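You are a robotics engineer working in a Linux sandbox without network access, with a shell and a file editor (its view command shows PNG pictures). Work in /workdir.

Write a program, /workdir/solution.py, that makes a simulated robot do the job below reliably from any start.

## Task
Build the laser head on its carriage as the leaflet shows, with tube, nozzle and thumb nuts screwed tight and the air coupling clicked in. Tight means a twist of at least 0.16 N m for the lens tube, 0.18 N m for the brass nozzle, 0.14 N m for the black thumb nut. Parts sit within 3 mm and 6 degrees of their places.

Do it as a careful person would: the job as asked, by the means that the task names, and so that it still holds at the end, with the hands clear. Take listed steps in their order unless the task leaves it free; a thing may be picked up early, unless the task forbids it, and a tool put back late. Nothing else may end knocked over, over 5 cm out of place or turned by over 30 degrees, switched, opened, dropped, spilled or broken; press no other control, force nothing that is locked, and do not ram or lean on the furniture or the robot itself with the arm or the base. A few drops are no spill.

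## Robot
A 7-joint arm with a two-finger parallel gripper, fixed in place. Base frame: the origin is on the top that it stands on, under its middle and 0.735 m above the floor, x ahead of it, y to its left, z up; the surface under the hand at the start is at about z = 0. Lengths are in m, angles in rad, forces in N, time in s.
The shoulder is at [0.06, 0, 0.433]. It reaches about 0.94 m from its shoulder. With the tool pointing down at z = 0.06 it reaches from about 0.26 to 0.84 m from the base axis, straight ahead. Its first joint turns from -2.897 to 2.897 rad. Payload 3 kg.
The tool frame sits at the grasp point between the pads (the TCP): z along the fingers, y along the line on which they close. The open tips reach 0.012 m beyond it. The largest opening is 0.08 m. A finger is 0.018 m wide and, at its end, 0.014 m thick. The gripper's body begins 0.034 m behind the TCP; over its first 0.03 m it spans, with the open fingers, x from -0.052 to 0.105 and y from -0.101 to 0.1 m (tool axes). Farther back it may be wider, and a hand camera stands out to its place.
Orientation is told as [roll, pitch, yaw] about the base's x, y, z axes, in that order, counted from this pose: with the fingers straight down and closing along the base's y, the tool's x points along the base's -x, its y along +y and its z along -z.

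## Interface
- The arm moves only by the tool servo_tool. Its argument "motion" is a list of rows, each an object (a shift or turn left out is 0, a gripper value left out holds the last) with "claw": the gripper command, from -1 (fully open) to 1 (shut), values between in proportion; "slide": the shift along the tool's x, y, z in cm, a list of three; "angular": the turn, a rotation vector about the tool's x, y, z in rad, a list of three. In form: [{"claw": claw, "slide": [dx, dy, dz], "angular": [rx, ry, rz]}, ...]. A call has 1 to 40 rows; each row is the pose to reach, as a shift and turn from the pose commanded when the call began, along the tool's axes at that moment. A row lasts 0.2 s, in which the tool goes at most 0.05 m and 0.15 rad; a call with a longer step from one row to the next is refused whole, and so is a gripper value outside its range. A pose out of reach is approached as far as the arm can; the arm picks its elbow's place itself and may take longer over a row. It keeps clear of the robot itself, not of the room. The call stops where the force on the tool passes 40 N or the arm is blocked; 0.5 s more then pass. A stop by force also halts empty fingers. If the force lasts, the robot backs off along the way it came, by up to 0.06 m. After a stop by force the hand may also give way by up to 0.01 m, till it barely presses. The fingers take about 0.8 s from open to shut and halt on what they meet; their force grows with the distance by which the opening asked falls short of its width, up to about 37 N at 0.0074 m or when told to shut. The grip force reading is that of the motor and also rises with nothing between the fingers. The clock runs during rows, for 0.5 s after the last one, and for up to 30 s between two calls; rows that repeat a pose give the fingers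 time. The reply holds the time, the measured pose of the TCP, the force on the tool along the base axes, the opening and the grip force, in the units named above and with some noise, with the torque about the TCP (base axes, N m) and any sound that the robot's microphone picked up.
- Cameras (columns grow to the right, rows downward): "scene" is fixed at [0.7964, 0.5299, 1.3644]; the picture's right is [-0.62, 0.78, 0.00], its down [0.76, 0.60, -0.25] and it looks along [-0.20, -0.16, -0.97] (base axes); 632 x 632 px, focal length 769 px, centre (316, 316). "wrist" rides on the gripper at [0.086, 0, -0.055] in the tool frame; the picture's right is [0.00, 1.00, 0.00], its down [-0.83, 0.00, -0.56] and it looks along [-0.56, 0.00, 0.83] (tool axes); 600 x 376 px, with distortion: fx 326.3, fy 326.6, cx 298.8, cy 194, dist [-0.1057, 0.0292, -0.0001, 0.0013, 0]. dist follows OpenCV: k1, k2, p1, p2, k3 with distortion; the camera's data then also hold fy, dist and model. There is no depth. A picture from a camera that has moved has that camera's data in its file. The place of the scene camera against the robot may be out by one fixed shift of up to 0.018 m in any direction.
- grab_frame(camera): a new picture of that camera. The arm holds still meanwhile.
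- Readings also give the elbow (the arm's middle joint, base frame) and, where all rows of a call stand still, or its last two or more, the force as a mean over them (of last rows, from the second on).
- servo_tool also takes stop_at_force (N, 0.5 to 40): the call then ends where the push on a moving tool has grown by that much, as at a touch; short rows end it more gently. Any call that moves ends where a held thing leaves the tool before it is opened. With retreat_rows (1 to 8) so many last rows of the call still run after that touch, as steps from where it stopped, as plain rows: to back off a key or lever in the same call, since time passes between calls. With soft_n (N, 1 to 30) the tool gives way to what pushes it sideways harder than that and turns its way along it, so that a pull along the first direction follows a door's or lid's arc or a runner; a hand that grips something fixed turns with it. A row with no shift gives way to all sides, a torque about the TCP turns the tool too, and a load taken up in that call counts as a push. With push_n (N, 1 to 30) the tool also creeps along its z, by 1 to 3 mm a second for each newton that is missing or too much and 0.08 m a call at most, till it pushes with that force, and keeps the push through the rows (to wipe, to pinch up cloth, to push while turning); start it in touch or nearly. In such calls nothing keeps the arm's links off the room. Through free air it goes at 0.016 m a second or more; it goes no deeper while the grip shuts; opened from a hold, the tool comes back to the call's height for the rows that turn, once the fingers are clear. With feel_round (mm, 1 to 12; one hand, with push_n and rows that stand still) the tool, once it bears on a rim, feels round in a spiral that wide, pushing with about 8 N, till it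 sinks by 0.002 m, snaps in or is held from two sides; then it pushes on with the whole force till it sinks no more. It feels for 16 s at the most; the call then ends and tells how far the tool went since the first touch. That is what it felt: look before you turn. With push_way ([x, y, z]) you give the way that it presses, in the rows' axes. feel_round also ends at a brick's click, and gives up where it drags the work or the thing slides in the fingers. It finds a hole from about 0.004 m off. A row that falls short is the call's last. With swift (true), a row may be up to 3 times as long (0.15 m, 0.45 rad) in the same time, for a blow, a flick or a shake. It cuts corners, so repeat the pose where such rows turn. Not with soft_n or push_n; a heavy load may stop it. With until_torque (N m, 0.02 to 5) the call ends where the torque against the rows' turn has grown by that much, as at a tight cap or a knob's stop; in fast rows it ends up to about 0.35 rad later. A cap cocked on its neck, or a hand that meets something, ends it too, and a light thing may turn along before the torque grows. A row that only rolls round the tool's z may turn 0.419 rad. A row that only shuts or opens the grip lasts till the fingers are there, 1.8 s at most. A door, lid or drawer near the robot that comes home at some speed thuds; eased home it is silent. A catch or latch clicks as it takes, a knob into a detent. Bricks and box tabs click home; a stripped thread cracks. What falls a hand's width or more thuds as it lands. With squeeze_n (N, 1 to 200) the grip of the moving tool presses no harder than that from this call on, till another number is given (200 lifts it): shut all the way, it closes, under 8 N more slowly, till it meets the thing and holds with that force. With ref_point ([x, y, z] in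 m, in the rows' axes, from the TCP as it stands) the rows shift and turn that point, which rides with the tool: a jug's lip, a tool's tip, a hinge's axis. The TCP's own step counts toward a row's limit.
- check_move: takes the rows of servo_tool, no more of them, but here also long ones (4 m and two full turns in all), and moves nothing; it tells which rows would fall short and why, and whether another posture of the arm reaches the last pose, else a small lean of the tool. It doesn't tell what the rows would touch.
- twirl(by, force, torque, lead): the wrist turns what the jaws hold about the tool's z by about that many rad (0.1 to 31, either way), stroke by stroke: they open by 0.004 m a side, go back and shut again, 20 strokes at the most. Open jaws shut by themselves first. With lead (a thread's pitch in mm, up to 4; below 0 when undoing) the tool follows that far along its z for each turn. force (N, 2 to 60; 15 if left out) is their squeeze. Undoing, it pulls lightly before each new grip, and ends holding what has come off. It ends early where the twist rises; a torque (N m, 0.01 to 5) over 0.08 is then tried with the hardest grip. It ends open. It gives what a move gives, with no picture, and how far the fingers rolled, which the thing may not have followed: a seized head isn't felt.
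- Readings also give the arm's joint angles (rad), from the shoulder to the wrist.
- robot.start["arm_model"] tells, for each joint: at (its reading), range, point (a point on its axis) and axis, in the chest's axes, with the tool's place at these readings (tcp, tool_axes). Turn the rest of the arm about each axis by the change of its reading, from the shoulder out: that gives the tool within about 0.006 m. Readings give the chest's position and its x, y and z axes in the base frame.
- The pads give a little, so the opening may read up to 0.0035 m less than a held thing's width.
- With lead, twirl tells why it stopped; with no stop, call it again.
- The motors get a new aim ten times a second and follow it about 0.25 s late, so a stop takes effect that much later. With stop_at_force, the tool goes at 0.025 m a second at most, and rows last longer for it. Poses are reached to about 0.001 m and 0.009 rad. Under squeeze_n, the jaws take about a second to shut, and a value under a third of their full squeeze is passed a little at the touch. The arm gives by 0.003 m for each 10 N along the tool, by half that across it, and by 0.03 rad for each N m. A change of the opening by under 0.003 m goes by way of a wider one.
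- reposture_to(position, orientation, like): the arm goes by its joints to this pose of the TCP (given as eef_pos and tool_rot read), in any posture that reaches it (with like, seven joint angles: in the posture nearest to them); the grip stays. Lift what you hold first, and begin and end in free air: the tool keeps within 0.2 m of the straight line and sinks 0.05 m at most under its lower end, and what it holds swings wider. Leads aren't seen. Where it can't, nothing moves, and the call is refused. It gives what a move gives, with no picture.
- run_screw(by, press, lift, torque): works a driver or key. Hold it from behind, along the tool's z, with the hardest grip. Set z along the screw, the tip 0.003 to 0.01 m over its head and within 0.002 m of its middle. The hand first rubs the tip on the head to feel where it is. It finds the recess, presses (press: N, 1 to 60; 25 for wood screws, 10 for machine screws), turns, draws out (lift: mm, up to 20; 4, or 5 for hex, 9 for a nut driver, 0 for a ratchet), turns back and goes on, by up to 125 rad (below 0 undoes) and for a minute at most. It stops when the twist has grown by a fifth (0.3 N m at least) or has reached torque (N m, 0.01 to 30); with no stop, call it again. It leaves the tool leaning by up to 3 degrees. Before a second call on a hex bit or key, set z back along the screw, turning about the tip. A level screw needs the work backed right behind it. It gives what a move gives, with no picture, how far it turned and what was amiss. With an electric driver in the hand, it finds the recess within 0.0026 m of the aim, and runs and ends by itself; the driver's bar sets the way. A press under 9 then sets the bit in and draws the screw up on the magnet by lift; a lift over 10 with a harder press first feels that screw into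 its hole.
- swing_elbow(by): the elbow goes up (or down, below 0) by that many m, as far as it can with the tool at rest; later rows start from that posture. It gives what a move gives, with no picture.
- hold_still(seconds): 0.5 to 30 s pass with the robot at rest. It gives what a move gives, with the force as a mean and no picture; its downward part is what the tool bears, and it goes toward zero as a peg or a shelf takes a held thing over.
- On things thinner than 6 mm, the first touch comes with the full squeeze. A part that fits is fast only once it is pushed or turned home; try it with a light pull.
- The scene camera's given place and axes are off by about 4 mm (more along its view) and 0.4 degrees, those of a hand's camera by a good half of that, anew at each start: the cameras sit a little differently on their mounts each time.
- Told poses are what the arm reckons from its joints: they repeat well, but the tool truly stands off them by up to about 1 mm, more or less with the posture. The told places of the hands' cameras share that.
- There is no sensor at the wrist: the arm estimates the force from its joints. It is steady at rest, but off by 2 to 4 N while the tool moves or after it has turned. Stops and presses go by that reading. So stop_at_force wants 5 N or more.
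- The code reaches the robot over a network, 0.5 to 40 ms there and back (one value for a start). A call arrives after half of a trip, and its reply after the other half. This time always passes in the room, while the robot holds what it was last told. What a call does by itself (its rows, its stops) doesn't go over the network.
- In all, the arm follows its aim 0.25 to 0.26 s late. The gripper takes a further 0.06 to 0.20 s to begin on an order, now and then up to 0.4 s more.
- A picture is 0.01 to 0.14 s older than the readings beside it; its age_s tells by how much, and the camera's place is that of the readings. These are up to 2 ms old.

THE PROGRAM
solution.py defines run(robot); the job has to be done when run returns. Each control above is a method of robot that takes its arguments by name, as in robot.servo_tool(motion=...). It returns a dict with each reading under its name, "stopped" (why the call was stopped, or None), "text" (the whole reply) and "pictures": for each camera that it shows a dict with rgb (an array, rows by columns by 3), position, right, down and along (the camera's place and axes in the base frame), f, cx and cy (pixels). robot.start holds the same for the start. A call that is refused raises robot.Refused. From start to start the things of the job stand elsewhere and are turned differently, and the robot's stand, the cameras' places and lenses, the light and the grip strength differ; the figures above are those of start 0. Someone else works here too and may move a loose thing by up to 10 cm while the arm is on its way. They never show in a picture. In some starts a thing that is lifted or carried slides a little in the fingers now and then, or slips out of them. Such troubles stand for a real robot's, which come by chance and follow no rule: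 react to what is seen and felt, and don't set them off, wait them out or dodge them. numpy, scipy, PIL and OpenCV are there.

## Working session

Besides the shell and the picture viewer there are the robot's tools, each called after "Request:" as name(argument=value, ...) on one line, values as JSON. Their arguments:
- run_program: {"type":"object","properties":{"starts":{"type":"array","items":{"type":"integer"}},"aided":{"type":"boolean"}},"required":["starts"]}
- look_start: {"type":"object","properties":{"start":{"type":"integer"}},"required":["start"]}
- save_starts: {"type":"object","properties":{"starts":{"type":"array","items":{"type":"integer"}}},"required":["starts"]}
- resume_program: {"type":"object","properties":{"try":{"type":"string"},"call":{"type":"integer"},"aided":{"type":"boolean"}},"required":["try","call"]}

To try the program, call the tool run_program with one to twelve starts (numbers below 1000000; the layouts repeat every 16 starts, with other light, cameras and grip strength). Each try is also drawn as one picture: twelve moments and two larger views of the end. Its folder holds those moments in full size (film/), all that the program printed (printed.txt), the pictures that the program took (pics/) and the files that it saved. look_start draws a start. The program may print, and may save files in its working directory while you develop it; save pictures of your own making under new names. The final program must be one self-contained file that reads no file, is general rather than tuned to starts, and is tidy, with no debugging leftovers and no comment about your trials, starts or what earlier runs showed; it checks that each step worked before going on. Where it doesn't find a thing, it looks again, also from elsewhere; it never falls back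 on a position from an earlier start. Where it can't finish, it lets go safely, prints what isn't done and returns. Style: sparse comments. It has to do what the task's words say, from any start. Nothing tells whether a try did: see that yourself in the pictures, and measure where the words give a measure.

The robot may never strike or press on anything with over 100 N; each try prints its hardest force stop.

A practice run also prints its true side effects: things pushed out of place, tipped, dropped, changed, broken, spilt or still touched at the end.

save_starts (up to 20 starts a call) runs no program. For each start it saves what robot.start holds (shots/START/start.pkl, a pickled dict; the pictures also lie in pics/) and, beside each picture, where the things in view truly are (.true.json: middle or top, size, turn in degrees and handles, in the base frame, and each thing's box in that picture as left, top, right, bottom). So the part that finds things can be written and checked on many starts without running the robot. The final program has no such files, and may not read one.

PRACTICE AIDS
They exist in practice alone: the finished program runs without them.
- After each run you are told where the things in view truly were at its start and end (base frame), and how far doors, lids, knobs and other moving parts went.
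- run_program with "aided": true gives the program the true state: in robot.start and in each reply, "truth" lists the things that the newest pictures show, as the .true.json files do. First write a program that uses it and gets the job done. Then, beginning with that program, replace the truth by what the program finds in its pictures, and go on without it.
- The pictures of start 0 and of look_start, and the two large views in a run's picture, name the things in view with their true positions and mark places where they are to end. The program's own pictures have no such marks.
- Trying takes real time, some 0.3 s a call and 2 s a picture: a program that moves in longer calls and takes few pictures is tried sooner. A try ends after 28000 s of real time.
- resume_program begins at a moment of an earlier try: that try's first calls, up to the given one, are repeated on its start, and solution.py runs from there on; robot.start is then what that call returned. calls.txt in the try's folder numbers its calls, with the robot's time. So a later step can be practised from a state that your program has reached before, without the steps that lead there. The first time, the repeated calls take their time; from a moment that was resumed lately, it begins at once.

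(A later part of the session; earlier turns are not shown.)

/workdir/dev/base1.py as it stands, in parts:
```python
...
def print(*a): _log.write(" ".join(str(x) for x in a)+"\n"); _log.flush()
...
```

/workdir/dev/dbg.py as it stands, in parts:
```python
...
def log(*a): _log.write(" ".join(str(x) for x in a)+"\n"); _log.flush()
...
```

Request:
run_program(starts=[12,2,19,25,27,29,31,20,30,23,17,24], aided=true)

```text
start 12: the program ran to its end; ended at 186 s after 80 calls; force stops 0; side effects: none; picture: runs/016_start12/film.png
truly, at the start (base frame, m): blue mirror slide middle [0.677, 0.273, 0.018], turned -9.0 degrees; red dot pointer middle [0.401, 0.072, 0.017], turned 113.0 degrees; mounted lens middle [0.592, 0.161, 0.008], turned -19.0 degrees; red seal ring middle [0.721, 0.131, 0.004], turned -68.0 degrees; steel spacer middle [0.576, 0.243, 0.005], turned -168.0 degrees; white guide wheel middle [0.164, 0.054, 0.006], turned 85.0 degrees; steel spacer middle [0.563, 0.29, 0.005], turned 179.0 degrees; white guide wheel middle [0.398, 0.291, 0.006], turned 72.0 degrees; air coupling middle [0.249, 0.195, 0.015], turned 87.0 degrees; lens tube middle [0.462, 0.066, 0.018], turned 100.0 degrees; brass nozzle middle [0.364, 0.206, 0.021], turned 102.0 degrees; black thumb nut middle [0.204, 0.253, 0.007], turned -6.0 degrees; black thumb nut middle [0.366, 0.133, 0.007], turned -17.0 degrees; leaflet middle [0.477, -0.091, 0.133], turned 174.0 degrees
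truly, at the end (base frame, m): blue mirror slide middle [0.677, 0.273, 0.018], turned -9.0 degrees; mounted lens middle [0.592, 0.161, 0.008], turned -19.0 degrees; red seal ring middle [0.721, 0.131, 0.004], turned -68.0 degrees; white guide wheel middle [0.164, 0.054, 0.006], turned 85.0 degrees; steel spacer middle [0.442, 0.22, 0.039], turned 176.0 degrees; white guide wheel middle [0.518, 0.22, 0.05], turned 57.0 degrees; air coupling middle [0.249, 0.195, 0.015], turned 87.0 degrees; brass nozzle middle [0.364, 0.206, 0.021], turned 102.0 degrees; black thumb nut middle [0.204, 0.253, 0.007], turned -6.0 degrees; black thumb nut middle [0.366, 0.133, 0.007], turned -17.0 degrees; leaflet middle [0.477, -0.091, 0.133], turned 174.0 degrees; drilled block middle [0.26, 0.09, 0.008], turned 180.0 degrees
Stopped: the wheel cannot be gripped where it is. Not fitted: right wheel, left thumb nut, right thumb nut, air coupling, pointer, mirror slide, lens tube, lens, seal ring, nozzle.

start 2: the program ran to its end; ended at 995 s after 206 calls; force stops 0; side effects: none; picture: runs/016_start2/film.png
truly, at the start (base frame, m): blue mirror slide middle [0.324, 0.727, 0.018], turned 98.0 degrees; red dot pointer middle [0.085, 0.277, 0.017], turned -129.0 degrees; mounted lens middle [0.245, 0.61, 0.008], turned 8.0 degrees; red seal ring middle [0.517, 0.553, 0.004], turned 92.0 degrees; steel spacer middle [0.154, 0.368, 0.005], turned 147.0 degrees; white guide wheel middle [0.012, 0.485, 0.006], turned 87.0 degrees; steel spacer middle [0.275, 0.307, 0.005], turned -71.0 degrees; white guide wheel middle [0.312, 0.629, 0.006], turned 158.0 degrees; air coupling middle [0.356, 0.379, 0.015], turned -166.0 degrees; lens tube middle [0.36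, 0.667, 0.018], turned 142.0 degrees; brass nozzle middle [0.373, 0.57, 0.021], turned 154.0 degrees; black thumb nut middle [0.209, 0.383, 0.007], turned -91.0 degrees; black thumb nut middle [0.251, 0.146, 0.007], turned -20.0 degrees; leaflet middle [0.534, 0.342, 0.133], turned -137.0 degrees; drilled block middle [0.191, 0.248, 0.008], turned -135.0 degrees
truly, at the end (base frame, m): blue mirror slide middle [0.324, 0.727, 0.018], turned 98.0 degrees; red dot pointer middle [0.085, 0.277, 0.017], turned -129.0 degrees; mounted lens middle [0.245, 0.61, 0.008], turned 8.0 degrees; red seal ring middle [0.517, 0.553, 0.004], turned 92.0 degrees; white guide wheel middle [0.228, 0.468, 0.05], turned 60.0 degrees; white guide wheel middle [0.282, 0.522, 0.05], turned 167.0 degrees; air coupling middle [0.356, 0.379, 0.015], turned -166.0 degrees; lens tube middle [0.36, 0.667, 0.018], turned 142.0 degrees; brass nozzle middle [0.373, 0.57, 0.021], turned 154.0 degrees; black thumb nut middle [0.281, 0.522, 0.062], turned 8.0 degrees; black thumb nut middle [0.228, 0.468, 0.068], turned 47.0 degrees; drilled block middle [0.191, 0.248, 0.008], turned -135.0 degrees; leaflet middle [0.534, 0.342, 0.133], turned -137.0 degrees
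Stopped: there is no clear way. Not fitted: right thumb nut, air coupling, pointer, mirror slide, lens tube, lens, seal ring, nozzle.

start 19: the program ran to its end; ended at 816 s after 643 calls; force stops 7, the hardest at 40 N; side effects: none; picture: runs/016_start19/film.png
truly, at the start (base frame, m): blue mirror slide middle [0.715, -0.404, 0.018], turned -121.0 degrees; red dot pointer middle [0.487, 0.059, 0.017], turned 69.0 degrees; mounted lens middle [0.396, -0.406, 0.008], turned -147.0 degrees; red seal ring middle [0.73, -0.463, 0.004], turned 101.0 degrees; steel spacer middle [0.425, -0.19, 0.005], turned 94.0 degrees; white guide wheel middle [0.358, -0.329, 0.006], turned -61.0 degrees; steel spacer middle [0.327, -0.225, 0.005], turned 44.0 degrees; white guide wheel middle [0.697, -0.313, 0.006], turned -37.0 degrees; air coupling middle [0.147, -0.19, 0.015], turned 10.0 degrees; lens tube middle [0.553, -0.34, 0.018], turned -140.0 degrees; brass nozzle middle [0.613, -0.149, 0.021], turned 173.0 degrees; black thumb nut middle [0.283, -0.273, 0.007], turned -6.0 degrees; black thumb nut middle [0.368, -0.148, 0.007], turned -124.0 degrees; leaflet middle [0.281, -0.481, 0.133], turned 134.0 degrees; drilled block middle [0.248, -0.191, 0.008], turned 135.0 degrees
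truly, at the end (base frame, m): blue mirror slide middle [0.715, -0.404, 0.018], turned -121.0 degrees; red dot pointer middle [0.487, 0.059, 0.017], turned 69.0 degrees; mounted lens middle [0.396, -0.406, 0.008], turned -147.0 degrees; red seal ring middle [0.73, -0.463, 0.004], turned 101.0 degrees; steel spacer middle [0.425, -0.19, 0.005], turned 94.0 degrees; white guide wheel middle [0.358, -0.329, 0.006], turned -61.0 degrees; steel spacer middle [0.522, -0.281, 0.039], turned 51.0 degrees; white guide wheel middle [0.697, -0.313, 0.006], turned -37.0 degrees; lens tube middle [0.553, -0.34, 0.018], turned -140.0 degrees; brass nozzle middle [0.613, -0.149, 0.021], turned 173.0 degrees; black thumb nut middle [0.283, -0.273, 0.007], turned -6.0 degrees; black thumb nut middle [0.368, -0.148, 0.007], turned -124.0 degrees; drilled block middle [0.248, -0.191, 0.008], turned 135.0 degrees; leaflet middle [0.281, -0.481, 0.133], turned 134.0 degrees
Stopped: the spacer could not be picked up. Not fitted: right spacer, left wheel, right wheel, left thumb nut, right thumb nut, air coupling, pointer, mirror slide, lens tube, lens, seal ring, nozzle.

start 25: the program ran to its end; ended at 128 s after 47 calls; force stops 0; side effects: none; picture: runs/016_start25/film.png
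truly, at the start (base frame, m): blue mirror slide middle [0.49, 0.593, 0.018], turned -31.0 degrees; red dot pointer middle [0.454, 0.24, 0.017], turned -132.0 degrees; mounted lens middle [0.599, 0.525, 0.008], turned -92.0 degrees; red seal ring middle [0.586, 0.33, 0.004], turned -11.0 degrees; steel spacer middle [0.2, 0.101, 0.005], turned -36.0 degrees; white guide wheel middle [0.278, 0.234, 0.006], turned -121.0 degrees; steel spacer middle [0.345, -0.06, 0.005], turned 142.0 degrees; white guide wheel middle [0.212, 0.388, 0.006], turned -57.0 degrees; air coupling middle [0.54, 0.37, 0.015], turned -45.0 degrees; lens tube middle [0.359, 0.472, 0.018], turned 125.0 degrees; brass nozzle middle [0.444, 0.442, 0.021], turned 9.0 degrees; black thumb nut middle [0.115, 0.396, 0.007], turned -115.0 degrees; black thumb nut middle [0.334, 0.387, 0.007], turned -147.0 degrees
truly, at the end (base frame, m): blue mirror slide middle [0.49, 0.593, 0.018], turned -31.0 degrees; red dot pointer middle [0.454, 0.24, 0.017], turned -132.0 degrees; mounted lens middle [0.599, 0.525, 0.008], turned -92.0 degrees; red seal ring middle [0.586, 0.33, 0.004], turned -11.0 degrees; steel spacer middle [0.387, 0.345, 0.039], turned -19.0 degrees; white guide wheel middle [0.278, 0.234, 0.006], turned -121.0 degrees; white guide wheel middle [0.212, 0.388, 0.006], turned -57.0 degrees; air coupling middle [0.54, 0.37, 0.015], turned -45.0 degrees; lens tube middle [0.359, 0.472, 0.018], turned 125.0 degrees; brass nozzle middle [0.444, 0.442, 0.021], turned 9.0 degrees; black thumb nut middle [0.115, 0.396, 0.007], turned -115.0 degrees; black thumb nut middle [0.334, 0.387, 0.007], turned -147.0 degrees; leaflet middle [0.552, 0.087, 0.133], turned -135.0 degrees; drilled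 block middle [0.297, 0.071, 0.008], turned -135.0 degrees
Stopped: there is no clear way. Not fitted: right spacer, left wheel, right wheel, left thumb nut, right thumb nut, air coupling, pointer, mirror slide, lens tube, lens, seal ring, nozzle.

start 27: the program ran to its end; ended at 659 s after 194 calls; force stops 0; side effects: none; picture: runs/016_start27/film.png
truly, at the start (base frame, m): blue mirror slide middle [0.621, 0.473, 0.018], turned -53.0 degrees; red dot pointer middle [0.18, -0.043, 0.017], turned 70.0 degrees; mounted lens middle [0.495, 0.405, 0.008], turned 49.0 degrees; red seal ring middle [0.593, 0.515, 0.004], turned -44.0 degrees; steel spacer middle [0.172, 0.142, 0.005], turned 21.0 degrees; white guide wheel middle [0.297, 0.211, 0.006], turned 19.0 degrees; steel spacer middle [0.226, 0.367, 0.005], turned -68.0 degrees; white guide wheel middle [0.339, 0.317, 0.006], turned -23.0 degrees; air coupling middle [0.489, 0.079, 0.015], turned -44.0 degrees; lens tube middle [0.59, 0.186, 0.018], turned 128.0 degrees; brass nozzle middle [0.366, 0.409, 0.021], turned 166.0 degrees; black thumb nut middle [0.414, 0.095, 0.007], turned 84.0 degrees; black thumb nut middle [0.253, 0.163, 0.007], turned 33.0 degrees; leaflet middle [0.609, -0.024, 0.133], turned -133.0 degrees
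truly, at the end (base frame, m): blue mirror slide middle [0.621, 0.473, 0.018], turned -53.0 degrees; red dot pointer middle [0.18, -0.043, 0.017], turned 70.0 degrees; mounted lens middle [0.495, 0.405, 0.008], turned 49.0 degrees; red seal ring middle [0.593, 0.515, 0.004], turned -44.0 degrees; steel spacer middle [0.404, 0.22, 0.039], turned 11.0 degrees; white guide wheel middle [0.458, 0.274, 0.05], turned -8.0 degrees; steel spacer middle [0.458, 0.274, 0.039], turned -104.0 degrees; white guide wheel middle [0.405, 0.221, 0.05], turned -37.0 degrees; air coupling middle [0.434, 0.183, 0.065], turned -32.0 degrees; lens tube middle [0.59, 0.186, 0.018], turned 128.0 degrees; brass nozzle middle [0.366, 0.409, 0.021], turned 166.0 degrees; black thumb nut middle [0.458, 0.274, 0.062], turned 63.0 degrees; black thumb nut middle [0.404, 0.221, 0.062], turned 45.0 degrees; drilled block middle [0.368, 0.0, 0.008], turned -135.0 degrees; leaflet middle [0.609, -0.024, 0.133], turned -133.0 degrees
Stopped: reposture_to was refused (it found no way there; nothing moved). Not fitted: pointer, mirror slide, lens tube, lens, seal ring, nozzle.

start 29: the program ran to its end; ended at 1123 s after 314 calls; force stops 0; side effects: none; picture: runs/016_start29/film.png
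truly, at the start (base frame, m): blue mirror slide middle [0.676, -0.455, 0.018], turned 102.0 degrees; red dot pointer middle [0.316, -0.433, 0.017], turned -164.0 degrees; mounted lens middle [0.719, -0.329, 0.008], turned -98.0 degrees; red seal ring middle [0.598, -0.447, 0.004], turned -166.0 degrees; white guide wheel middle [0.369, -0.135, 0.006], turned 104.0 degrees; steel spacer middle [0.286, -0.234, 0.005], turned -22.0 degrees; white guide wheel middle [0.588, -0.326, 0.006], turned 123.0 degrees; air coupling middle [0.499, -0.214, 0.015], turned 107.0 degrees; lens tube middle [0.779, -0.258, 0.018], turned -180.0 degrees; brass nozzle middle [0.618, -0.508, 0.021], turned 44.0 degrees; black thumb nut middle [0.096, -0.158, 0.007], turned -158.0 degrees; black thumb nut middle [0.458, 0.036, 0.007], turned -92.0 degrees; drilled block middle [0.177, -0.191, 0.008], turned 135.0 degrees
truly, at the end (base frame, m): blue mirror slide middle [0.413, -0.328, 0.06], turned 135.0 degrees; red dot pointer middle [0.341, -0.275, 0.059], turned -151.0 degrees; white guide wheel middle [0.451, -0.281, 0.05], turned 23.0 degrees; white guide wheel middle [0.398, -0.228, 0.05], turned 115.0 degrees; air coupling middle [0.36, -0.257, 0.065], turned 91.0 degrees; lens tube middle [0.382, -0.297, 0.078], turned 160.0 degrees; brass nozzle middle [0.382, -0.297, 0.11], turned 13.0 degrees; black thumb nut middle [0.397, -0.228, 0.062], turned -78.0 degrees; black thumb nut middle [0.451, -0.281, 0.062], turned -128.0 degrees; leaflet middle [0.158, -0.457, 0.133], turned 134.0 degrees

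start 31: the program ran to its end; ended at 802 s after 184 calls; force stops 0; side effects: none; picture: runs/016_start31/film.png
truly, at the start (base frame, m): blue mirror slide middle [0.738, 0.323, 0.018], turned 88.0 degrees; red dot pointer middle [0.513, 0.093, 0.017], turned -69.0 degrees; mounted lens middle [0.581, 0.116, 0.008], turned -64.0 degrees; red seal ring middle [0.747, 0.138, 0.004], turned 96.0 degrees; white guide wheel middle [0.384, 0.376, 0.006], turned 95.0 degrees; steel spacer middle [0.399, 0.111, 0.005], turned -56.0 degrees; white guide wheel middle [0.413, 0.304, 0.006], turned -129.0 degrees; air coupling middle [0.457, 0.219, 0.023], turned 104.0 degrees; lens tube middle [0.622, 0.453, 0.018], turned -65.0 degrees; brass nozzle middle [0.6, 0.349, 0.021], turned -71.0 degrees; black thumb nut middle [0.439, 0.47, 0.007], turned -140.0 degrees; black thumb nut middle [0.492, 0.433, 0.007], turned -174.0 degrees; drilled block middle [0.31, 0.14, 0.008], turned 180.0 degrees; leaflet middle [0.454, -0.056, 0.133], turned 179.0 degrees
truly, at the end (base frame, m): blue mirror slide middle [0.738, 0.323, 0.018], turned 88.0 degrees; red dot pointer middle [0.513, 0.093, 0.017], turned -69.0 degrees; mounted lens middle [0.581, 0.116, 0.008], turned -64.0 degrees; red seal ring middle [0.747, 0.138, 0.004], turned 96.0 degrees; white guide wheel middle [0.492, 0.27, 0.05], turned 71.0 degrees; white guide wheel middle [0.568, 0.27, 0.05], turned -165.0 degrees; air coupling middle [0.457, 0.219, 0.023], turned 104.0 degrees; lens tube middle [0.622, 0.453, 0.018], turned -65.0 degrees; brass nozzle middle [0.6, 0.349, 0.021], turned -71.0 degrees; black thumb nut middle [0.439, 0.47, 0.007], turned -140.0 degrees; black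 thumb nut middle [0.568, 0.27, 0.068], turned -149.0 degrees; drilled block middle [0.31, 0.14, 0.008], turned 180.0 degrees; leaflet middle [0.454, -0.056, 0.133], turned 179.0 degrees
Stopped: there is no clear way. Not fitted: left thumb nut, right thumb nut, air coupling, pointer, mirror slide, lens tube, lens, seal ring, nozzle.

start 20: the program ran to its end; ended at 1058 s after 300 calls; force stops 0; side effects: none; picture: runs/016_start20/film.png
truly, at the start (base frame, m): blue mirror slide middle [0.342, 0.242, 0.018], turned 141.0 degrees; red dot pointer middle [0.299, 0.221, 0.017], turned -26.0 degrees; mounted lens middle [0.783, 0.095, 0.008], turned 45.0 degrees; red seal ring middle [0.691, 0.248, 0.004], turned 167.0 degrees; steel spacer middle [0.573, 0.322, 0.005], turned -20.0 degrees; white guide wheel middle [0.274, 0.17, 0.006], turned -123.0 degrees; steel spacer middle [0.182, 0.262, 0.005], turned -82.0 degrees; white guide wheel middle [0.341, 0.369, 0.006], turned 159.0 degrees; air coupling middle [0.333, 0.191, 0.015], turned -60.0 degrees; lens tube middle [0.586, 0.119, 0.018], turned 24.0 degrees; brass nozzle middle [0.825, 0.347, 0.021], turned -57.0 degrees; black thumb nut middle [0.436, 0.393, 0.007], turned -140.0 degrees; black thumb nut middle [0.255, 0.262, 0.007], turned -18.0 degrees
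truly, at the end (base frame, m): blue mirror slide middle [0.524, 0.16, 0.06], turned -180.0 degrees; red dot pointer middle [0.436, 0.147, 0.059], turned -24.0 degrees; white guide wheel middle [0.518, 0.22, 0.05], turned -135.0 degrees; white guide wheel middle [0.442, 0.22, 0.05], turned 135.0 degrees; air coupling middle [0.436, 0.173, 0.065], turned -67.0 degrees; lens tube middle [0.48, 0.16, 0.078], turned 46.0 degrees; brass nozzle middle [0.48, 0.16, 0.11], turned -83.0 degrees; black thumb nut middle [0.518, 0.22, 0.062], turned -155.0 degrees; black thumb nut middle [0.442, 0.22, 0.062], turned -4.0 degrees; leaflet middle [0.44, -0.085, 0.133], turned -179.0 degrees; drilled block middle [0.26, 0.09, 0.008], turned 180.0 degrees

start 30: the program ran to its end; ended at 1054 s after 316 calls; force stops 0; side effects: none; picture: runs/016_start30/film.png
truly, at the start (base frame, m): blue mirror slide middle [0.395, 0.12, 0.018], turned -179.0 degrees; red dot pointer middle [0.359, 0.115, 0.017], turned 98.0 degrees; mounted lens middle [0.679, 0.23, 0.008], turned 7.0 degrees; red seal ring middle [0.652, 0.313, 0.004], turned 45.0 degrees; steel spacer middle [0.289, 0.292, 0.005], turned -50.0 degrees; white guide wheel middle [0.444, 0.295, 0.006], turned -61.0 degrees; steel spacer middle [0.415, 0.065, 0.005], turned 4.0 degrees; white guide wheel middle [0.655, 0.177, 0.006], turned 92.0 degrees; air coupling middle [0.407, 0.372, 0.015], turned -108.0 degrees; lens tube middle [0.894, 0.063, 0.018], turned 151.0 degrees; brass nozzle middle [0.696, 0.034, 0.021], turned 89.0 degrees; black thumb nut middle [0.237, 0.175, 0.007], turned 41.0 degrees; black thumb nut middle [0.418, 0.189, 0.007], turned 155.0 degrees; leaflet middle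 [0.446, -0.1, 0.133], turned 178.0 degrees; drilled block middle [0.31, 0.04, 0.008], turned 180.0 degrees
truly, at the end (base frame, m): blue mirror slide middle [0.574, 0.11, 0.06], turned 179.0 degrees; red dot pointer middle [0.486, 0.097, 0.059], turned 84.0 degrees; white guide wheel middle [0.568, 0.17, 0.05], turned -74.0 degrees; white guide wheel middle [0.492, 0.17, 0.05], turned 44.0 degrees; air coupling middle [0.486, 0.123, 0.065], turned -139.0 degrees; lens tube middle [0.53, 0.11, 0.078], turned 15.0 degrees; brass nozzle middle [0.53, 0.11, 0.11], turned 68.0 degrees; black thumb nut middle [0.492, 0.17, 0.062], turned 17.0 degrees; black thumb nut middle [0.568, 0.17, 0.062], turned 116.0 degrees; leaflet middle [0.446, -0.1, 0.133], turned 178.0 degrees; drilled block middle [0.31, 0.04, 0.008], turned 180.0 degrees

start 23: the program ran to its end; ended at 1089 s after 325 calls; force stops 0; side effects: none; picture: runs/016_start23/film.png
truly, at the start (base frame, m): blue mirror slide middle [0.369, 0.585, 0.018], turned 77.0 degrees; red dot pointer middle [0.172, 0.373, 0.017], turned 50.0 degrees; mounted lens middle [0.249, 0.739, 0.008], turned 73.0 degrees; red seal ring middle [0.26, 0.586, 0.004], turned -122.0 degrees; steel spacer middle [0.377, 0.104, 0.005], turned 39.0 degrees; white guide wheel middle [0.243, 0.288, 0.006], turned -133.0 degrees; steel spacer middle [0.461, 0.18, 0.005], turned -35.0 degrees; white guide wheel middle [0.357, 0.533, 0.006], turned -86.0 degrees; air coupling middle [0.255, 0.164, 0.015], turned 101.0 degrees; lens tube middle [0.432, 0.729, 0.018], turned -64.0 degrees; brass nozzle middle [0.236, 0.653, 0.021], turned -11.0 degrees; black thumb nut middle [0.259, 0.12, 0.007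], turned 139.0 degrees; black thumb nut middle [0.222, 0.502, 0.007], turned 84.0 degrees
truly, at the end (base frame, m): blue mirror slide middle [0.34, 0.474, 0.06], turned -90.0 degrees; red dot pointer middle [0.353, 0.386, 0.059], turned 30.0 degrees; white guide wheel middle [0.28, 0.468, 0.05], turned -139.0 degrees; white guide wheel middle [0.28, 0.392, 0.05], turned -32.0 degrees; air coupling middle [0.327, 0.386, 0.065], turned 118.0 degrees; lens tube middle [0.34, 0.43, 0.078], turned -48.0 degrees; brass nozzle middle [0.34, 0.43, 0.11], turned -62.0 degrees; black thumb nut middle [0.28, 0.392, 0.062], turned 172.0 degrees; black thumb nut middle [0.28, 0.468, 0.062], turned 73.0 degrees; leaflet middle [0.593, 0.459, 0.133], turned -88.0 degrees; drilled block middle [0.41, 0.21, 0.008], turned -90.0 degrees

start 17: the program ran to its end; ended at 1149 s after 363 calls; force stops 0; side effects: none; picture: runs/016_start17/film.png
truly, at the start (base frame, m): blue mirror slide middle [0.089, 0.31, 0.018], turned 82.0 degrees; red dot pointer middle [0.694, 0.038, 0.017], turned -20.0 degrees; mounted lens middle [0.244, 0.337, 0.008], turned 52.0 degrees; red seal ring middle [0.362, 0.301, 0.004], turned 40.0 degrees; steel spacer middle [0.775, 0.334, 0.005], turned 164.0 degrees; white guide wheel middle [0.632, 0.19, 0.006], turned 83.0 degrees; steel spacer middle [0.465, 0.092, 0.005], turned -115.0 degrees; white guide wheel middle [0.45, 0.341, 0.006], turned -28.0 degrees; air coupling middle [0.576, 0.213, 0.015], turned -78.0 degrees; lens tube middle [0.646, 0.247, 0.018], turned 115.0 degrees; brass nozzle middle [0.256, 0.002, 0.021], turned -42.0 degrees; black thumb nut middle [0.708, 0.232, 0.007], turned -21.0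 degrees; black thumb nut middle [0.564, 0.061, 0.007], turned -29.0 degrees; leaflet middle [0.401, 0.485, 0.133], turned 1.0 degrees
truly, at the end (base frame, m): blue mirror slide middle [0.426, 0.24, 0.06], turned 0.0 degrees; red dot pointer middle [0.514, 0.254, 0.059], turned -69.0 degrees; white guide wheel middle [0.432, 0.18, 0.05], turned 0.0 degrees; white guide wheel middle [0.508, 0.18, 0.05], turned -48.0 degrees; air coupling middle [0.514, 0.227, 0.065], turned -76.0 degrees; lens tube middle [0.47, 0.24, 0.078], turned 121.0 degrees; brass nozzle middle [0.47, 0.24, 0.11], turned -47.0 degrees; black thumb nut middle [0.432, 0.18, 0.062], turned -60.0 degrees; black thumb nut middle [0.508, 0.18, 0.062], turned -15.0 degrees; leaflet middle [0.401, 0.485, 0.133], turned 1.0 degrees; drilled block middle [0.69, 0.31, 0.008], turned 0.0 degrees

start 24: the program ran to its end; ended at 1047 s after 291 calls; force stops 0; side effects: none; picture: runs/016_start24/film.png
truly, at the start (base frame, m): blue mirror slide middle [0.65, 0.282, 0.018], turned -20.0 degrees; red dot pointer middle [0.558, 0.002, 0.017], turned 108.0 degrees; mounted lens middle [0.763, 0.313, 0.008], turned -30.0 degrees; red seal ring middle [0.502, 0.318, 0.004], turned 68.0 degrees; steel spacer middle [0.544, 0.042, 0.005], turned -173.0 degrees; white guide wheel middle [0.661, 0.033, 0.006], turned 177.0 degrees; steel spacer middle [0.391, -0.089, 0.005], turned 102.0 degrees; white guide wheel middle [0.422, 0.207, 0.006], turned 122.0 degrees; air coupling middle [0.697, 0.268, 0.015], turned -119.0 degrees; lens tube middle [0.509, 0.212, 0.018], turned 168.0 degrees; brass nozzle middle [0.737, 0.395, 0.021], turned 111.0 degrees; black thumb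 nut middle [0.319, 0.088, 0.007], turned -3.0 degrees; black thumb nut middle [0.47, 0.152, 0.007], turned -171.0 degrees
truly, at the end (base frame, m): blue mirror slide middle [0.647, 0.166, 0.06], turned -135.0 degrees; red dot pointer middle [0.593, 0.094, 0.059], turned 121.0 degrees; white guide wheel middle [0.546, 0.15, 0.05], turned 174.0 degrees; white guide wheel middle [0.6, 0.204, 0.05], turned 120.0 degrees; air coupling middle [0.575, 0.112, 0.065], turned -135.0 degrees; lens tube middle [0.615, 0.134, 0.078], turned -161.0 degrees; brass nozzle middle [0.615, 0.134, 0.11], turned 67.0 degrees; black thumb nut middle [0.546, 0.15, 0.062], turned -20.0 degrees; black thumb nut middle [0.6, 0.204, 0.062], turned -171.0 degrees; leaflet middle [0.782, -0.052, 0.133], turned -135.0 degrees; drilled block middle [0.509, -0.071, 0.008], turned -135.0 degrees
```

```bash
cd /workdir && cat > dev/cl.sh <<'E'
#!/bin/bash
grep -E "^(STEP|HOLD|IN|FAST|FOOT|TAKEBACK|PUT|END|  !|  REF)" runs/$1/log.txt | cut -c1-${2:-110} | tr '\n' '|' | sed 's/|STEP/\nSTEP/g' | cut -c1-${3:-900}; echo
E
chmod +x dev/cl.sh; for s in 2 31; do echo == $s; dev/cl.sh 016_start$s | tail -2; done; grep -n -A32 "STEP left thumb nut" runs/016_start31/log.txt | cut -c1-330
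```

```text
== 2
STEP right thumb nut call 118|PUT nut 0.2 upright|HOLD nut [0.2 0.3 0. ] 0.29 true [(array([-1.1, -0.2,  0.3]), 0)]|IN right thumb nut [  0.2  -1.  -61.7] 0.062|FAST right thumb nut False|FOOT right thumb nut 0.7|TAKEBACK right thumb nut 0.05619999999999999|  ! take_back Trouble the right thumb nut is stuck|FOOT right thumb nut 6.5|TAKEBACK right thumb nut 0.06199999999999999|  ! travel Trouble there is no clear way|  ! take_back Trouble there is no clear way|FOOT right thumb nut 6.6|TAKEBACK right thumb nut 0.062099999999999995|  ! travel Trouble there is no clear way|  ! take_back Trouble there is no clear way|FOOT right thumb nut 6.5|TAKEBACK right thumb nut 0.06199999999999999|  ! travel Trouble there is no clear way|  ! take_back Trouble there is no clear way|FOOT right thumb nut 6.7|TAKEBACK right thumb nut 0.0622|  ! travel Trouble there is no clear way|  ! take_back Trouble there

== 31
STEP left thumb nut call 109|HOLD nut [-1.  -0.1  0. ] 0.21 true [(array([-1.5, -0.3, -0.5]), 1)]|IN left thumb nut [  0.1   0.5 -61.8] 0.062|FAST left thumb nut False|FOOT left thumb nut 0.9|TAKEBACK left thumb nut 0.0564|  ! take_back Trouble the left thumb nut is stuck|FOOT left thumb nut 6.8|TAKEBACK left thumb nut 0.0623|  ! travel Trouble there is no clear way|  ! take_back Trouble there is no clear way|FOOT left thumb nut 7.2|TAKEBACK left thumb nut 0.0627|  ! travel Trouble there is no clear way|  ! take_back Trouble there is no clear way|FOOT left thumb nut 7.1|TAKEBACK left thumb nut 0.06259999999999999|  ! travel Trouble there is no clear way|  ! take_back Trouble there is no clear way|FOOT left thumb nut 7.1|TAKEBACK left thumb nut 0.06259999999999999|  ! travel Trouble there is no clear way|  ! take_back Trouble there is no clear way|FOOT left thumb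 nut 7.0|TAKEBACK left thu

164:STEP left thumb nut call 109
165-  grip nut [0.4902 0.4341 0.0145] upright tw -93 tilt 0.00 open 0.036 then 0.00 upright
166-  #110 servo 1  209.2 [0.4916, 0.2709, 0.0976] [0.0, 0.0, -1.047] F [1.3, 0.6, -0.1] o 0.0361 0.0 q [0.6, -0.0, 2.3, 0.0, 0.3, 1.6] ['stops so far: 1']
167-  #111 repos 0  211.3 [0.4903, 0.4344, 0.0701] [0.0, 0.0, -0.841] F [0.7, 0.8, 2.0] o 0.0361 0.1 q [0.8, 0.0, 1.9, -0.0, 0.4, 1.6] ['stops so far: 1']
168-  #112 picture wrist left thumb nut
169-  saw tube(0.621 0.454 t1.18 v1.26) nut(0.438 0.471 t1.29 v1.50) nut(0.490 0.434 t1.14 v1.50) nozzle(0.599 0.350 t0.56 v1.50) nut/inverted(0.675 0.441 t0.50 v-0.05)
170-  grip nut [0.4905 0.4344 0.0145] upright tw -93 tilt 0.00 open 0.036 then 0.00 upright
171-  #113 servo 4  217.4 [0.4907, 0.4349, 0.0548] [0.0, -0.002, -0.841] F [1.0, 0.5, 1.7] o 0.0361 0.0 q [0.9, 0.0, 1.9, -0.0, 0.4, 1.6] ['stops so far: 1']
172-  #114 servo 10 {'stop_at_force': 8} 220.0 [0.4899, 0.4347, 0.0149] [0.0, 0.0, -0.841] F [-0.7, 1.6, -0.3] o 0.0361 0.1 q [1.0, 0.0, 1.8, -0.0, 0.4, 1.6] ['stops so far: 1']
173-  #115 servo 1 {'squeeze_n': 30} 221.3 [0.4898, 0.4348, 0.0148] [0.0, 0.0, -0.841] F [-1.1, 1.6, 0.4] o 0.0232 27.1 q [1.0, 0.0, 1.8, -0.0, 0.4, 1.6] ['stops so far: 1']
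174-TOOK nut [0.4905 0.4344 0.0065] [-0.7588  0.      8.3   ] open 0.0232 [('nut', [0.439, 0.47, 0.007], 0, -140.0), ('nut', [0.491, 0.433, 0.007], 0, -175.0)]
175-  #116 servo 4  222.7 [0.4899, 0.434, 0.0652] [0.0, 0.0, -0.841] F [0.0, -0.5, -1.1] o 0.0232 27.0 q [0.8, -0.0, 1.9, 0.0, 0.4, 1.6] ['stops so far: 1']
176-  #117 repos 0  223.8 [0.5675, 0.2722, 0.0968] [-0.002, 0.004, -1.225] F [0.3, 2.6, -1.7] o 0.0232 27.2 q [0.7, -0.0, 2.1, 0.0, 0.4, 1.7] ['stops so far: 1']
177-  #118 picture wrist left thumb nut
178-HOLD nut [-1.  -0.1  0. ] 0.21 true [(array([-1.5, -0.3, -0.5]), 1)]
179-  #119 servo 5 {'stop_at_force': 5} 225.4 [0.5674, 0.272, 0.0861] [-0.001, 0.002, -1.222] F [-0.7, -1.4, 0.9] o 0.0232 27.3 q [0.7, -0.0, 2.1, 0.0, 0.4, 1.7] ['stops so far: 1']
180-  #120 servo 9 {'stop_at_force': 5.0} 227.6 [0.5675, 0.2721, 0.0766] [0.0, 0.002, -1.222] F [0.1, 1.3, 0.8] o 0.0232 26.8 q [0.7, -0.0, 2.0, 0.0, 0.4, 1.7] ['stops so far: 1', "stopped in row 8: the force on the tool changed by as much as was asked; the commanded pose now lies on the row's line, as far along as the tool got"
181-IN left thumb nut [  0.1   0.5 -61.8] 0.062
182-  #121 twirl 0 {'by': 31, 'force': 15, 'torque': 0.22, 'lead': 1.0} 289.2 [0.5679, 0.2707, 0.073] [-0.007, 0.007, -1.962] F [1.8, 1.0, -1.3] o 0.0365 0.0 q [0.8, -0.3, 2.0, 0.6, 0.4, 2.1] ['stops so far: 1', 'fingers rolled: 16.406', 'strokes: 6']
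183-  #122 twirl 0 {'by': 31, 'force': 15, 'torque': 0.22, 'lead': 1.0} 354.7 [0.5679, 0.2704, 0.07] [-0.002, 0.019, -1.99] F [1.9, 2.8, -2.2] o 0.0369 0.0 q [0.8, -0.3, 2.0, 0.6, 0.4, 2.0] ['stops so far: 1', 'fingers rolled: 15.708', 'strokes: 6']
184-  #123 twirl 0 {'by': 31, 'force': 15, 'torque': 0.22, 'lead': 1.0} 417.3 [0.5678, 0.2705, 0.0694] [-0.003, 0.031, -2.0] F [1.2, 2.4, -1.7] o 0.0361 0.0 q [0.8, -0.3, 2.0, 0.7, 0.4, 2.0] ['stops so far: 1', 'fingers rolled: 15.708', 'strokes: 6']
185-  #124 twirl 0 {'by': 31, 'force': 15, 'torque': 0.22, 'lead': 1.0} 483.7 [0.5674, 0.2722, 0.0694] [0.003, 0.046, -2.012] F [0.9, 2.7, -1.3] o 0.0361 0.1 q [0.8, -0.3, 2.0, 0.7, 0.4, 2.0] ['stops so far: 1', 'fingers rolled: 15.708', 'strokes: 6']
186-  #125 twirl 0 {'by': 31, 'force': 15, 'torque': 0.22, 'lead': 1.0} 550.1 [0.5677, 0.2709, 0.0689] [0.005, 0.052, -2.004] F [1.5, 2.6, -2.6] o 0.0361 0.0 q [0.8, -0.3, 2.0, 0.7, 0.4, 2.0] ['stops so far: 1', 'fingers rolled: 15.708', 'strokes: 6']
187-FAST left thumb nut False
188-  #126 servo 4  551.5 [0.5673, 0.2717, 0.0947] [0.005, 0.054, -2.003] F [1.8, 1.8, -1.3] o 0.0361 0.0 q [0.8, -0.4, 2.0, 0.8, 0.5, 2.0] ['stops so far: 1']
189-  #127 servo 1  553.4 [0.5673, 0.2718, 0.0945] [0.005, 0.054, -2.003] F [1.7, 2.2, -1.3] o 0.0141 0.2 q [0.8, -0.4, 2.0, 0.8, 0.5, 2.0] ['stops so far: 1']
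190-  #128 servo 1  554.1 [0.5673, 0.2717, 0.0945] [0.005, 0.054, -2.003] F [2.0, 2.1, -2.0] o 0.0141 0.1 q [0.8, -0.4, 2.0, 0.8, 0.5, 2.0] ['stops so far: 1']
191-  #129 servo 5 {'stop_at_force': 5} 555.6 [0.5669, 0.2712, 0.0856] [0.005, 0.054, -2.003] F [-1.9, 0.6, 1.5] o 0.0141 0.1 q [0.8, -0.4, 2.0, 0.8, 0.4, 1.9] ['stops so far: 1']
192-  #130 servo 7 {'stop_at_force': 5.0} 557.2 [0.5675, 0.2717, 0.0814] [0.005, 0.054, -2.003] F [1.8, -1.2, 1.6] o 0.0141 0.1 q [0.8, -0.4, 2.0, 0.8, 0.4, 1.9] ['stops so far: 1', "stopped in row 6: the force on the tool changed by as much as was asked; the commanded pose now lies on the row's line, as far along as the tool go
193-  #131 servo 4  558.6 [0.567, 0.2711, 0.0996] [-0.004, 0.056, -2.005] F [1.7, 0.0, -0.7] o 0.0141 0.0 q [0.7, -0.4, 2.0, 0.8, 0.5, 2.0] ['stops so far: 1']
194-FOOT left thumb nut 0.9
195-TAKEBACK left thumb nut 0.0564
196-  #132 servo 1  559.8 [0.5671, 0.2709, 0.1228] [-0.004, 0.056, -2.005] F [0.5, -0.4, -1.3] o 0.0141 0.0 q [0.7, -0.5, 2.1, 0.8, 0.5, 2.0] ['stops so far: 1']
```

```bash
cd /workdir && for d in runs/016_start{2,31,29,20,30,23,17,24,27} runs/015_start{0,10,2}; do echo "== $d"; grep -E "^STEP|twirl" $d/log.txt | grep -B1 twirl | python3 -c "
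import sys,re
out=''
for l in sys.stdin:
    if l.startswith('STEP'): out+='\n '+l.split(' call')[0][5:]+': '
    elif 'twirl' in l:
        m=re.search(r'\} ([\d.]+) \[.*?, .*?, (.*?)\] \[(.*?), (.*?), .*q \[(.*?)\].*rolled: ([-\d.]+).*strokes: (\d+)(.*)',l)
        q=m[5].split(', ')
        out+='(z%s q3 %s q5 %s q7 %s r%s n%s %s) '%(m[2],q[1],q[3],q[5],m[6][:5],m[7],'T' if 'rose to the torque' in l else m[8][3:60])
print(out[1:])"; done; grep -h "rose to" runs/016_start29/log.txt | head -1 | cut -c150-700
```

```text
== runs/016_start2
 left thumb nut: (z0.0808 q3 -0.3 q5 0.6 q7 2.1 r20.07 n7 ) (z0.0779 q3 -0.3 q5 0.6 q7 2.1 r15.70 n6 ) (z0.0761 q3 -0.1 q5 0.2 q7 1.2 r10.83 n6 T) 
 right thumb nut: (z0.0738 q3 -0.3 q5 0.6 q7 2.1 r16.93 n6 ) (z0.0708 q3 -0.3 q5 0.6 q7 2.1 r15.70 n6 ) (z0.0697 q3 -0.2 q5 0.6 q7 2.1 r15.70 n6 ) (z0.0698 q3 -0.2 q5 0.6 q7 2.1 r15.70 n6 ) (z0.0698 q3 -0.2 q5 0.7 q7 2.1 r15.70 n6 ) (z0.0726 q3 0.6 q5 -1.1 q7 -3.3 r-13.4 n6 ) (z0.0753 q3 0.7 q5 -1.2 q7 -3.2 r-15.7 n6 ) (z0.0818 q3 0.8 q5 -1.2 q7 -3.2 r-9.42 n4 'stopped: it has come off its thread and is still held']) 
== runs/016_start31
 left thumb nut: (z0.073 q3 -0.3 q5 0.6 q7 2.1 r16.40 n6 ) (z0.07 q3 -0.3 q5 0.6 q7 2.0 r15.70 n6 ) (z0.0694 q3 -0.3 q5 0.7 q7 2.0 r15.70 n6 ) (z0.0694 q3 -0.3 q5 0.7 q7 2.0 r15.70 n6 ) (z0.0689 q3 -0.3 q5 0.7 q7 2.0 r15.70 n6 ) (z0.0736 q3 0.6 q5 -0.9 q7 -3.4 r-13.2 n6 ) (z0.0764 q3 0.7 q5 -1.0 q7 -3.3 r-15.7 n6 ) (z0.0825 q3 0.7 q5 -1.0 q7 -3.3 r-9.42 n4 'stopped: it has come off its thread and is still held']) 
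== runs/016_start29
 left thumb nut: (z0.0732 q3 -0.5 q5 1.1 q7 1.9 r20.24 n7 ) (z0.071 q3 -0.5 q5 1.1 q7 1.9 r15.70 n6 ) (z0.0701 q3 -0.4 q5 0.9 q7 1.2 r2.496 n3 T) 
 right thumb nut: (z0.0729 q3 -0.4 q5 1.2 q7 1.8 r19.02 n7 ) (z0.0689 q3 -0.4 q5 1.2 q7 1.8 r15.70 n6 ) (z0.0686 q3 -0.1 q5 0.6 q7 0.0 r7.261 n5 T) 
 lens tube: (z0.0907 q3 -0.5 q5 1.0 q7 1.8 r18.15 n7 ) (z0.09 q3 -0.2 q5 0.6 q7 0.1 r10.57 n6 T) 
 nozzle: (z0.1054 q3 -0.5 q5 0.9 q7 1.8 r17.62 n7 ) (z0.1039 q3 -0.2 q5 0.4 q7 0.0 r7.697 n6 T) 
== runs/016_start20
 left thumb nut: (z0.0733 q3 -0.4 q5 0.8 q7 2.0 r18.67 n7 ) (z0.0712 q3 -0.4 q5 0.8 q7 2.0 r15.70 n6 ) (z0.0705 q3 -0.0 q5 0.0 q7 0.3 r4.922 n4 T) 
 right thumb nut: (z0.0736 q3 -0.3 q5 1.0 q7 1.9 r18.67 n7 ) (z0.0702 q3 -0.3 q5 1.0 q7 1.9 r15.70 n6 ) (z0.0695 q3 0.0 q5 -0.1 q7 0.0 r7.697 n6 T) 
 lens tube: (z0.0911 q3 -0.4 q5 0.9 q7 2.0 r20.24 n7 ) (z0.0901 q3 -0.0 q5 0.2 q7 0.3 r4.835 n5 T) 
 nozzle: (z0.1043 q3 -0.4 q5 0.9 q7 2.0 r21.11 n7 ) (z0.1045 q3 -0.2 q5 0.6 q7 1.2 r5.899 n4 T) 
== runs/016_start30
 left thumb nut: (z0.0728 q3 -0.3 q5 0.6 q7 2.0 r16.93 n6 ) (z0.0702 q3 -0.3 q5 0.7 q7 1.9 r15.70 n6 ) (z0.0697 q3 -0.2 q5 0.4 q7 1.0 r5.009 n4 T) 
 right thumb nut: (z0.0734 q3 -0.2 q5 0.8 q7 1.9 r16.75 n6 ) (z0.07 q3 -0.3 q5 0.9 q7 1.8 r15.70 n6 ) (z0.0688 q3 -0.2 q5 0.7 q7 1.4 r8.744 n5 T) 
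 lens tube: (z0.0908 q3 -0.4 q5 0.9 q7 1.9 r20.94 n7 ) (z0.0891 q3 0.0 q5 -0.1 q7 -0.3 r6.336 n5 T) 
 nozzle: (z0.1053 q3 -0.4 q5 0.8 q7 2.0 r18.5 n7 ) (z0.1043 q3 0.1 q5 -0.2 q7 -0.5 r7.243 n5 T) 
== runs/016_start23
 left thumb nut: (z0.0722 q3 -0.3 q5 0.7 q7 2.0 r20.07 n7 ) (z0.0697 q3 -0.3 q5 0.7 q7 2.1 r15.70 n6 ) (z0.0694 q3 -0.0 q5 0.0 q7 0.7 r2.374 n4 T) 
 right thumb nut: (z0.0727 q3 -0.2 q5 0.8 q7 2.0 r17.10 n6 ) (z0.0701 q3 -0.2 q5 0.8 q7 2.0 r15.70 n6 ) (z0.0691 q3 -0.0 q5 0.2 q7 0.8 r10.83 n6 T) 
 lens tube: (z0.0893 q3 -0.4 q5 0.7 q7 2.1 r21.11 n7 ) (z0.0891 q3 -0.1 q5 0.2 q7 0.9 r5.463 n4 T) 
 nozzle: (z0.1058 q3 -0.3 q5 0.5 q7 2.1 r17.62 n7 ) (z0.1037 q3 0.0 q5 -0.1 q7 0.8 r8.133 n5 T) 
== runs/016_start17
 left thumb nut: (z0.0735 q3 -0.3 q5 1.1 q7 1.9 r20.24 n7 ) (z0.0704 q3 -0.3 q5 1.1 q7 1.9 r15.70 n6 ) (z0.0698 q3 -0.1 q5 0.6 q7 0.8 r1.484 n4 T) 
 right thumb nut: (z0.074 q3 -0.3 q5 0.7 q7 1.9 r16.93 n6 ) (z0.0726 q3 -0.3 q5 0.8 q7 1.9 r15.70 n6 ) (z0.0724 q3 -0.1 q5 0.4 q7 0.7 r7.889 n5 T) 
 lens tube: (z0.0913 q3 -0.4 q5 0.8 q7 2.0 r20.42 n7 ) (z0.091 q3 0.1 q5 -0.3 q7 -0.5 r7.069 n6 T) 
 nozzle: (z0.1061 q3 -0.4 q5 0.7 q7 1.9 r19.19 n7 ) (z0.1044 q3 0.1 q5 -0.2 q7 -0.3 r6.353 n5 T) 
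== runs/016_start24
 left thumb nut: (z0.0731 q3 -0.3 q5 0.6 q7 2.0 r17.45 n7 ) (z0.0706 q3 -0.4 q5 0.6 q7 2.0 r15.70 n6 ) (z0.0696 q3 0.0 q5 -0.1 q7 0.1 r6.999 n5 T) 
 right thumb nut: (z0.0739 q3 -0.4 q5 0.8 q7 2.0 r17.80 n7 ) (z0.0721 q3 -0.4 q5 0.8 q7 2.0 r15.70 n6 ) (z0.0713 q3 -0.1 q5 0.1 q7 0.4 r4.119 n4 T) 
 lens tube: (z0.0912 q3 -0.4 q5 0.6 q7 2.0 r17.80 n7 ) (z0.0902 q3 0.0 q5 -0.0 q7 0.2 r8.151 n6 T) 
 nozzle: (z0.1036 q3 -0.5 q5 0.7 q7 2.0 r20.07 n7 ) (z0.1041 q3 -0.3 q5 0.4 q7 1.2 r5.428 n5 T) 
== runs/016_start27
 left thumb nut: (z0.0728 q3 -0.3 q5 0.8 q7 2.1 r17.62 n7 ) (z0.07 q3 -0.3 q5 0.8 q7 1.9 r15.53 n6 ) (z0.0689 q3 -0.1 q5 0.3 q7 0.8 r4.747 n4 T) 
 right thumb nut: (z0.0733 q3 -0.2 q5 0.9 q7 1.9 r16.93 n6 ) (z0.0701 q3 -0.2 q5 1.0 q7 1.9 r15.70 n6 ) (z0.0689 q3 -0.0 q5 0.5 q7 0.8 r4.747 n4 T) 
== runs/015_start0
 left thumb nut: (z0.0729 q3 -0.4 q5 0.9 q7 1.8 r19.19 n7 ) (z0.0696 q3 -0.3 q5 0.8 q7 1.9 r15.70 n6 ) (z0.0692 q3 0.1 q5 -0.4 q7 -0.6 r3.91 n5 T) 
 right thumb nut: (z0.0724 q3 -0.3 q5 1.1 q7 1.9 r19.19 n7 ) (z0.0696 q3 -0.2 q5 1.1 q7 1.9 r15.70 n6 ) (z0.069 q3 -0.0 q5 -0.2 q7 -0.3 r7.243 n6 T) 
 lens tube: (z0.0914 q3 -0.4 q5 1.0 q7 1.8 r21.11 n7 ) (z0.0898 q3 0.1 q5 -0.2 q7 -0.6 r3.648 n5 T) 
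 nozzle: (z0.1049 q3 -0.4 q5 0.9 q7 1.9 r19.54 n7 ) (z0.1049 q3 -0.5 q5 1.0 q7 1.7 r6.423 n6 T) 
== runs/015_start10
 left thumb nut: (z0.0734 q3 -0.3 q5 0.5 q7 2.1 r20.42 n7 ) (z0.0709 q3 -0.2 q5 0.4 q7 2.0 r15.53 n6 ) (z0.0698 q3 0.5 q5 -0.8 q7 -1.3 r5.288 n6 T) 
 right thumb nut: (z0.073 q3 -0.3 q5 0.7 q7 2.1 r20.24 n7 ) (z0.0706 q3 -0.2 q5 0.5 q7 2.0 r15.53 n6 ) (z0.07 q3 0.1 q5 -0.2 q7 0.4 r10.45 n6 ) (z0.0705 q3 -0.3 q5 0.6 q7 2.1 r17.97 n7 ) (z0.0699 q3 0.0 q5 -0.1 q7 0.6 r7.435 n5 T) 
 lens tube: (z0.0925 q3 -0.3 q5 0.4 q7 2.0 r18.85 n7 ) (z0.0917 q3 0.3 q5 -0.4 q7 -0.3 r6.353 n6 T) 
 nozzle: (z0.1058 q3 -0.2 q5 0.4 q7 2.1 r16.75 n6 ) (z0.1043 q3 0.1 q5 -0.1 q7 0.8 r8.587 n5 T) 
== runs/015_start2
 left thumb nut: (z0.0741 q3 -0.3 q5 0.6 q7 2.1 r20.07 n7 ) (z0.0723 q3 -0.2 q5 0.5 q7 2.0 r15.53 n6 ) (z0.0714 q3 -0.1 q5 0.3 q7 1.6 r8.919 n7 ) (z0.0714 q3 0.0 q5 -0.0 q7 1.0 r12.77 n6 ) (z0.0714 q3 0.1 q5 -0.3 q7 0.5 r5.603 n4 T) 
 right thumb nut: (z0.0734 q3 -0.3 q5 0.7 q7 2.1 r18.67 n7 ) (z0.0709 q3 -0.3 q5 0.6 q7 2.1 r15.70 n6 ) (z0.0706 q3 0.0 q5 -0.1 q7 0.7 r13.71 n7 T) 
69 0.0 q [0.7, -0.4, 2.3, 0.9, 0.3, 1.2] ['fingers rolled: 2.496', 'strokes: 3', 'stopped: the twist at the wrist rose to the torque asked for']
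```

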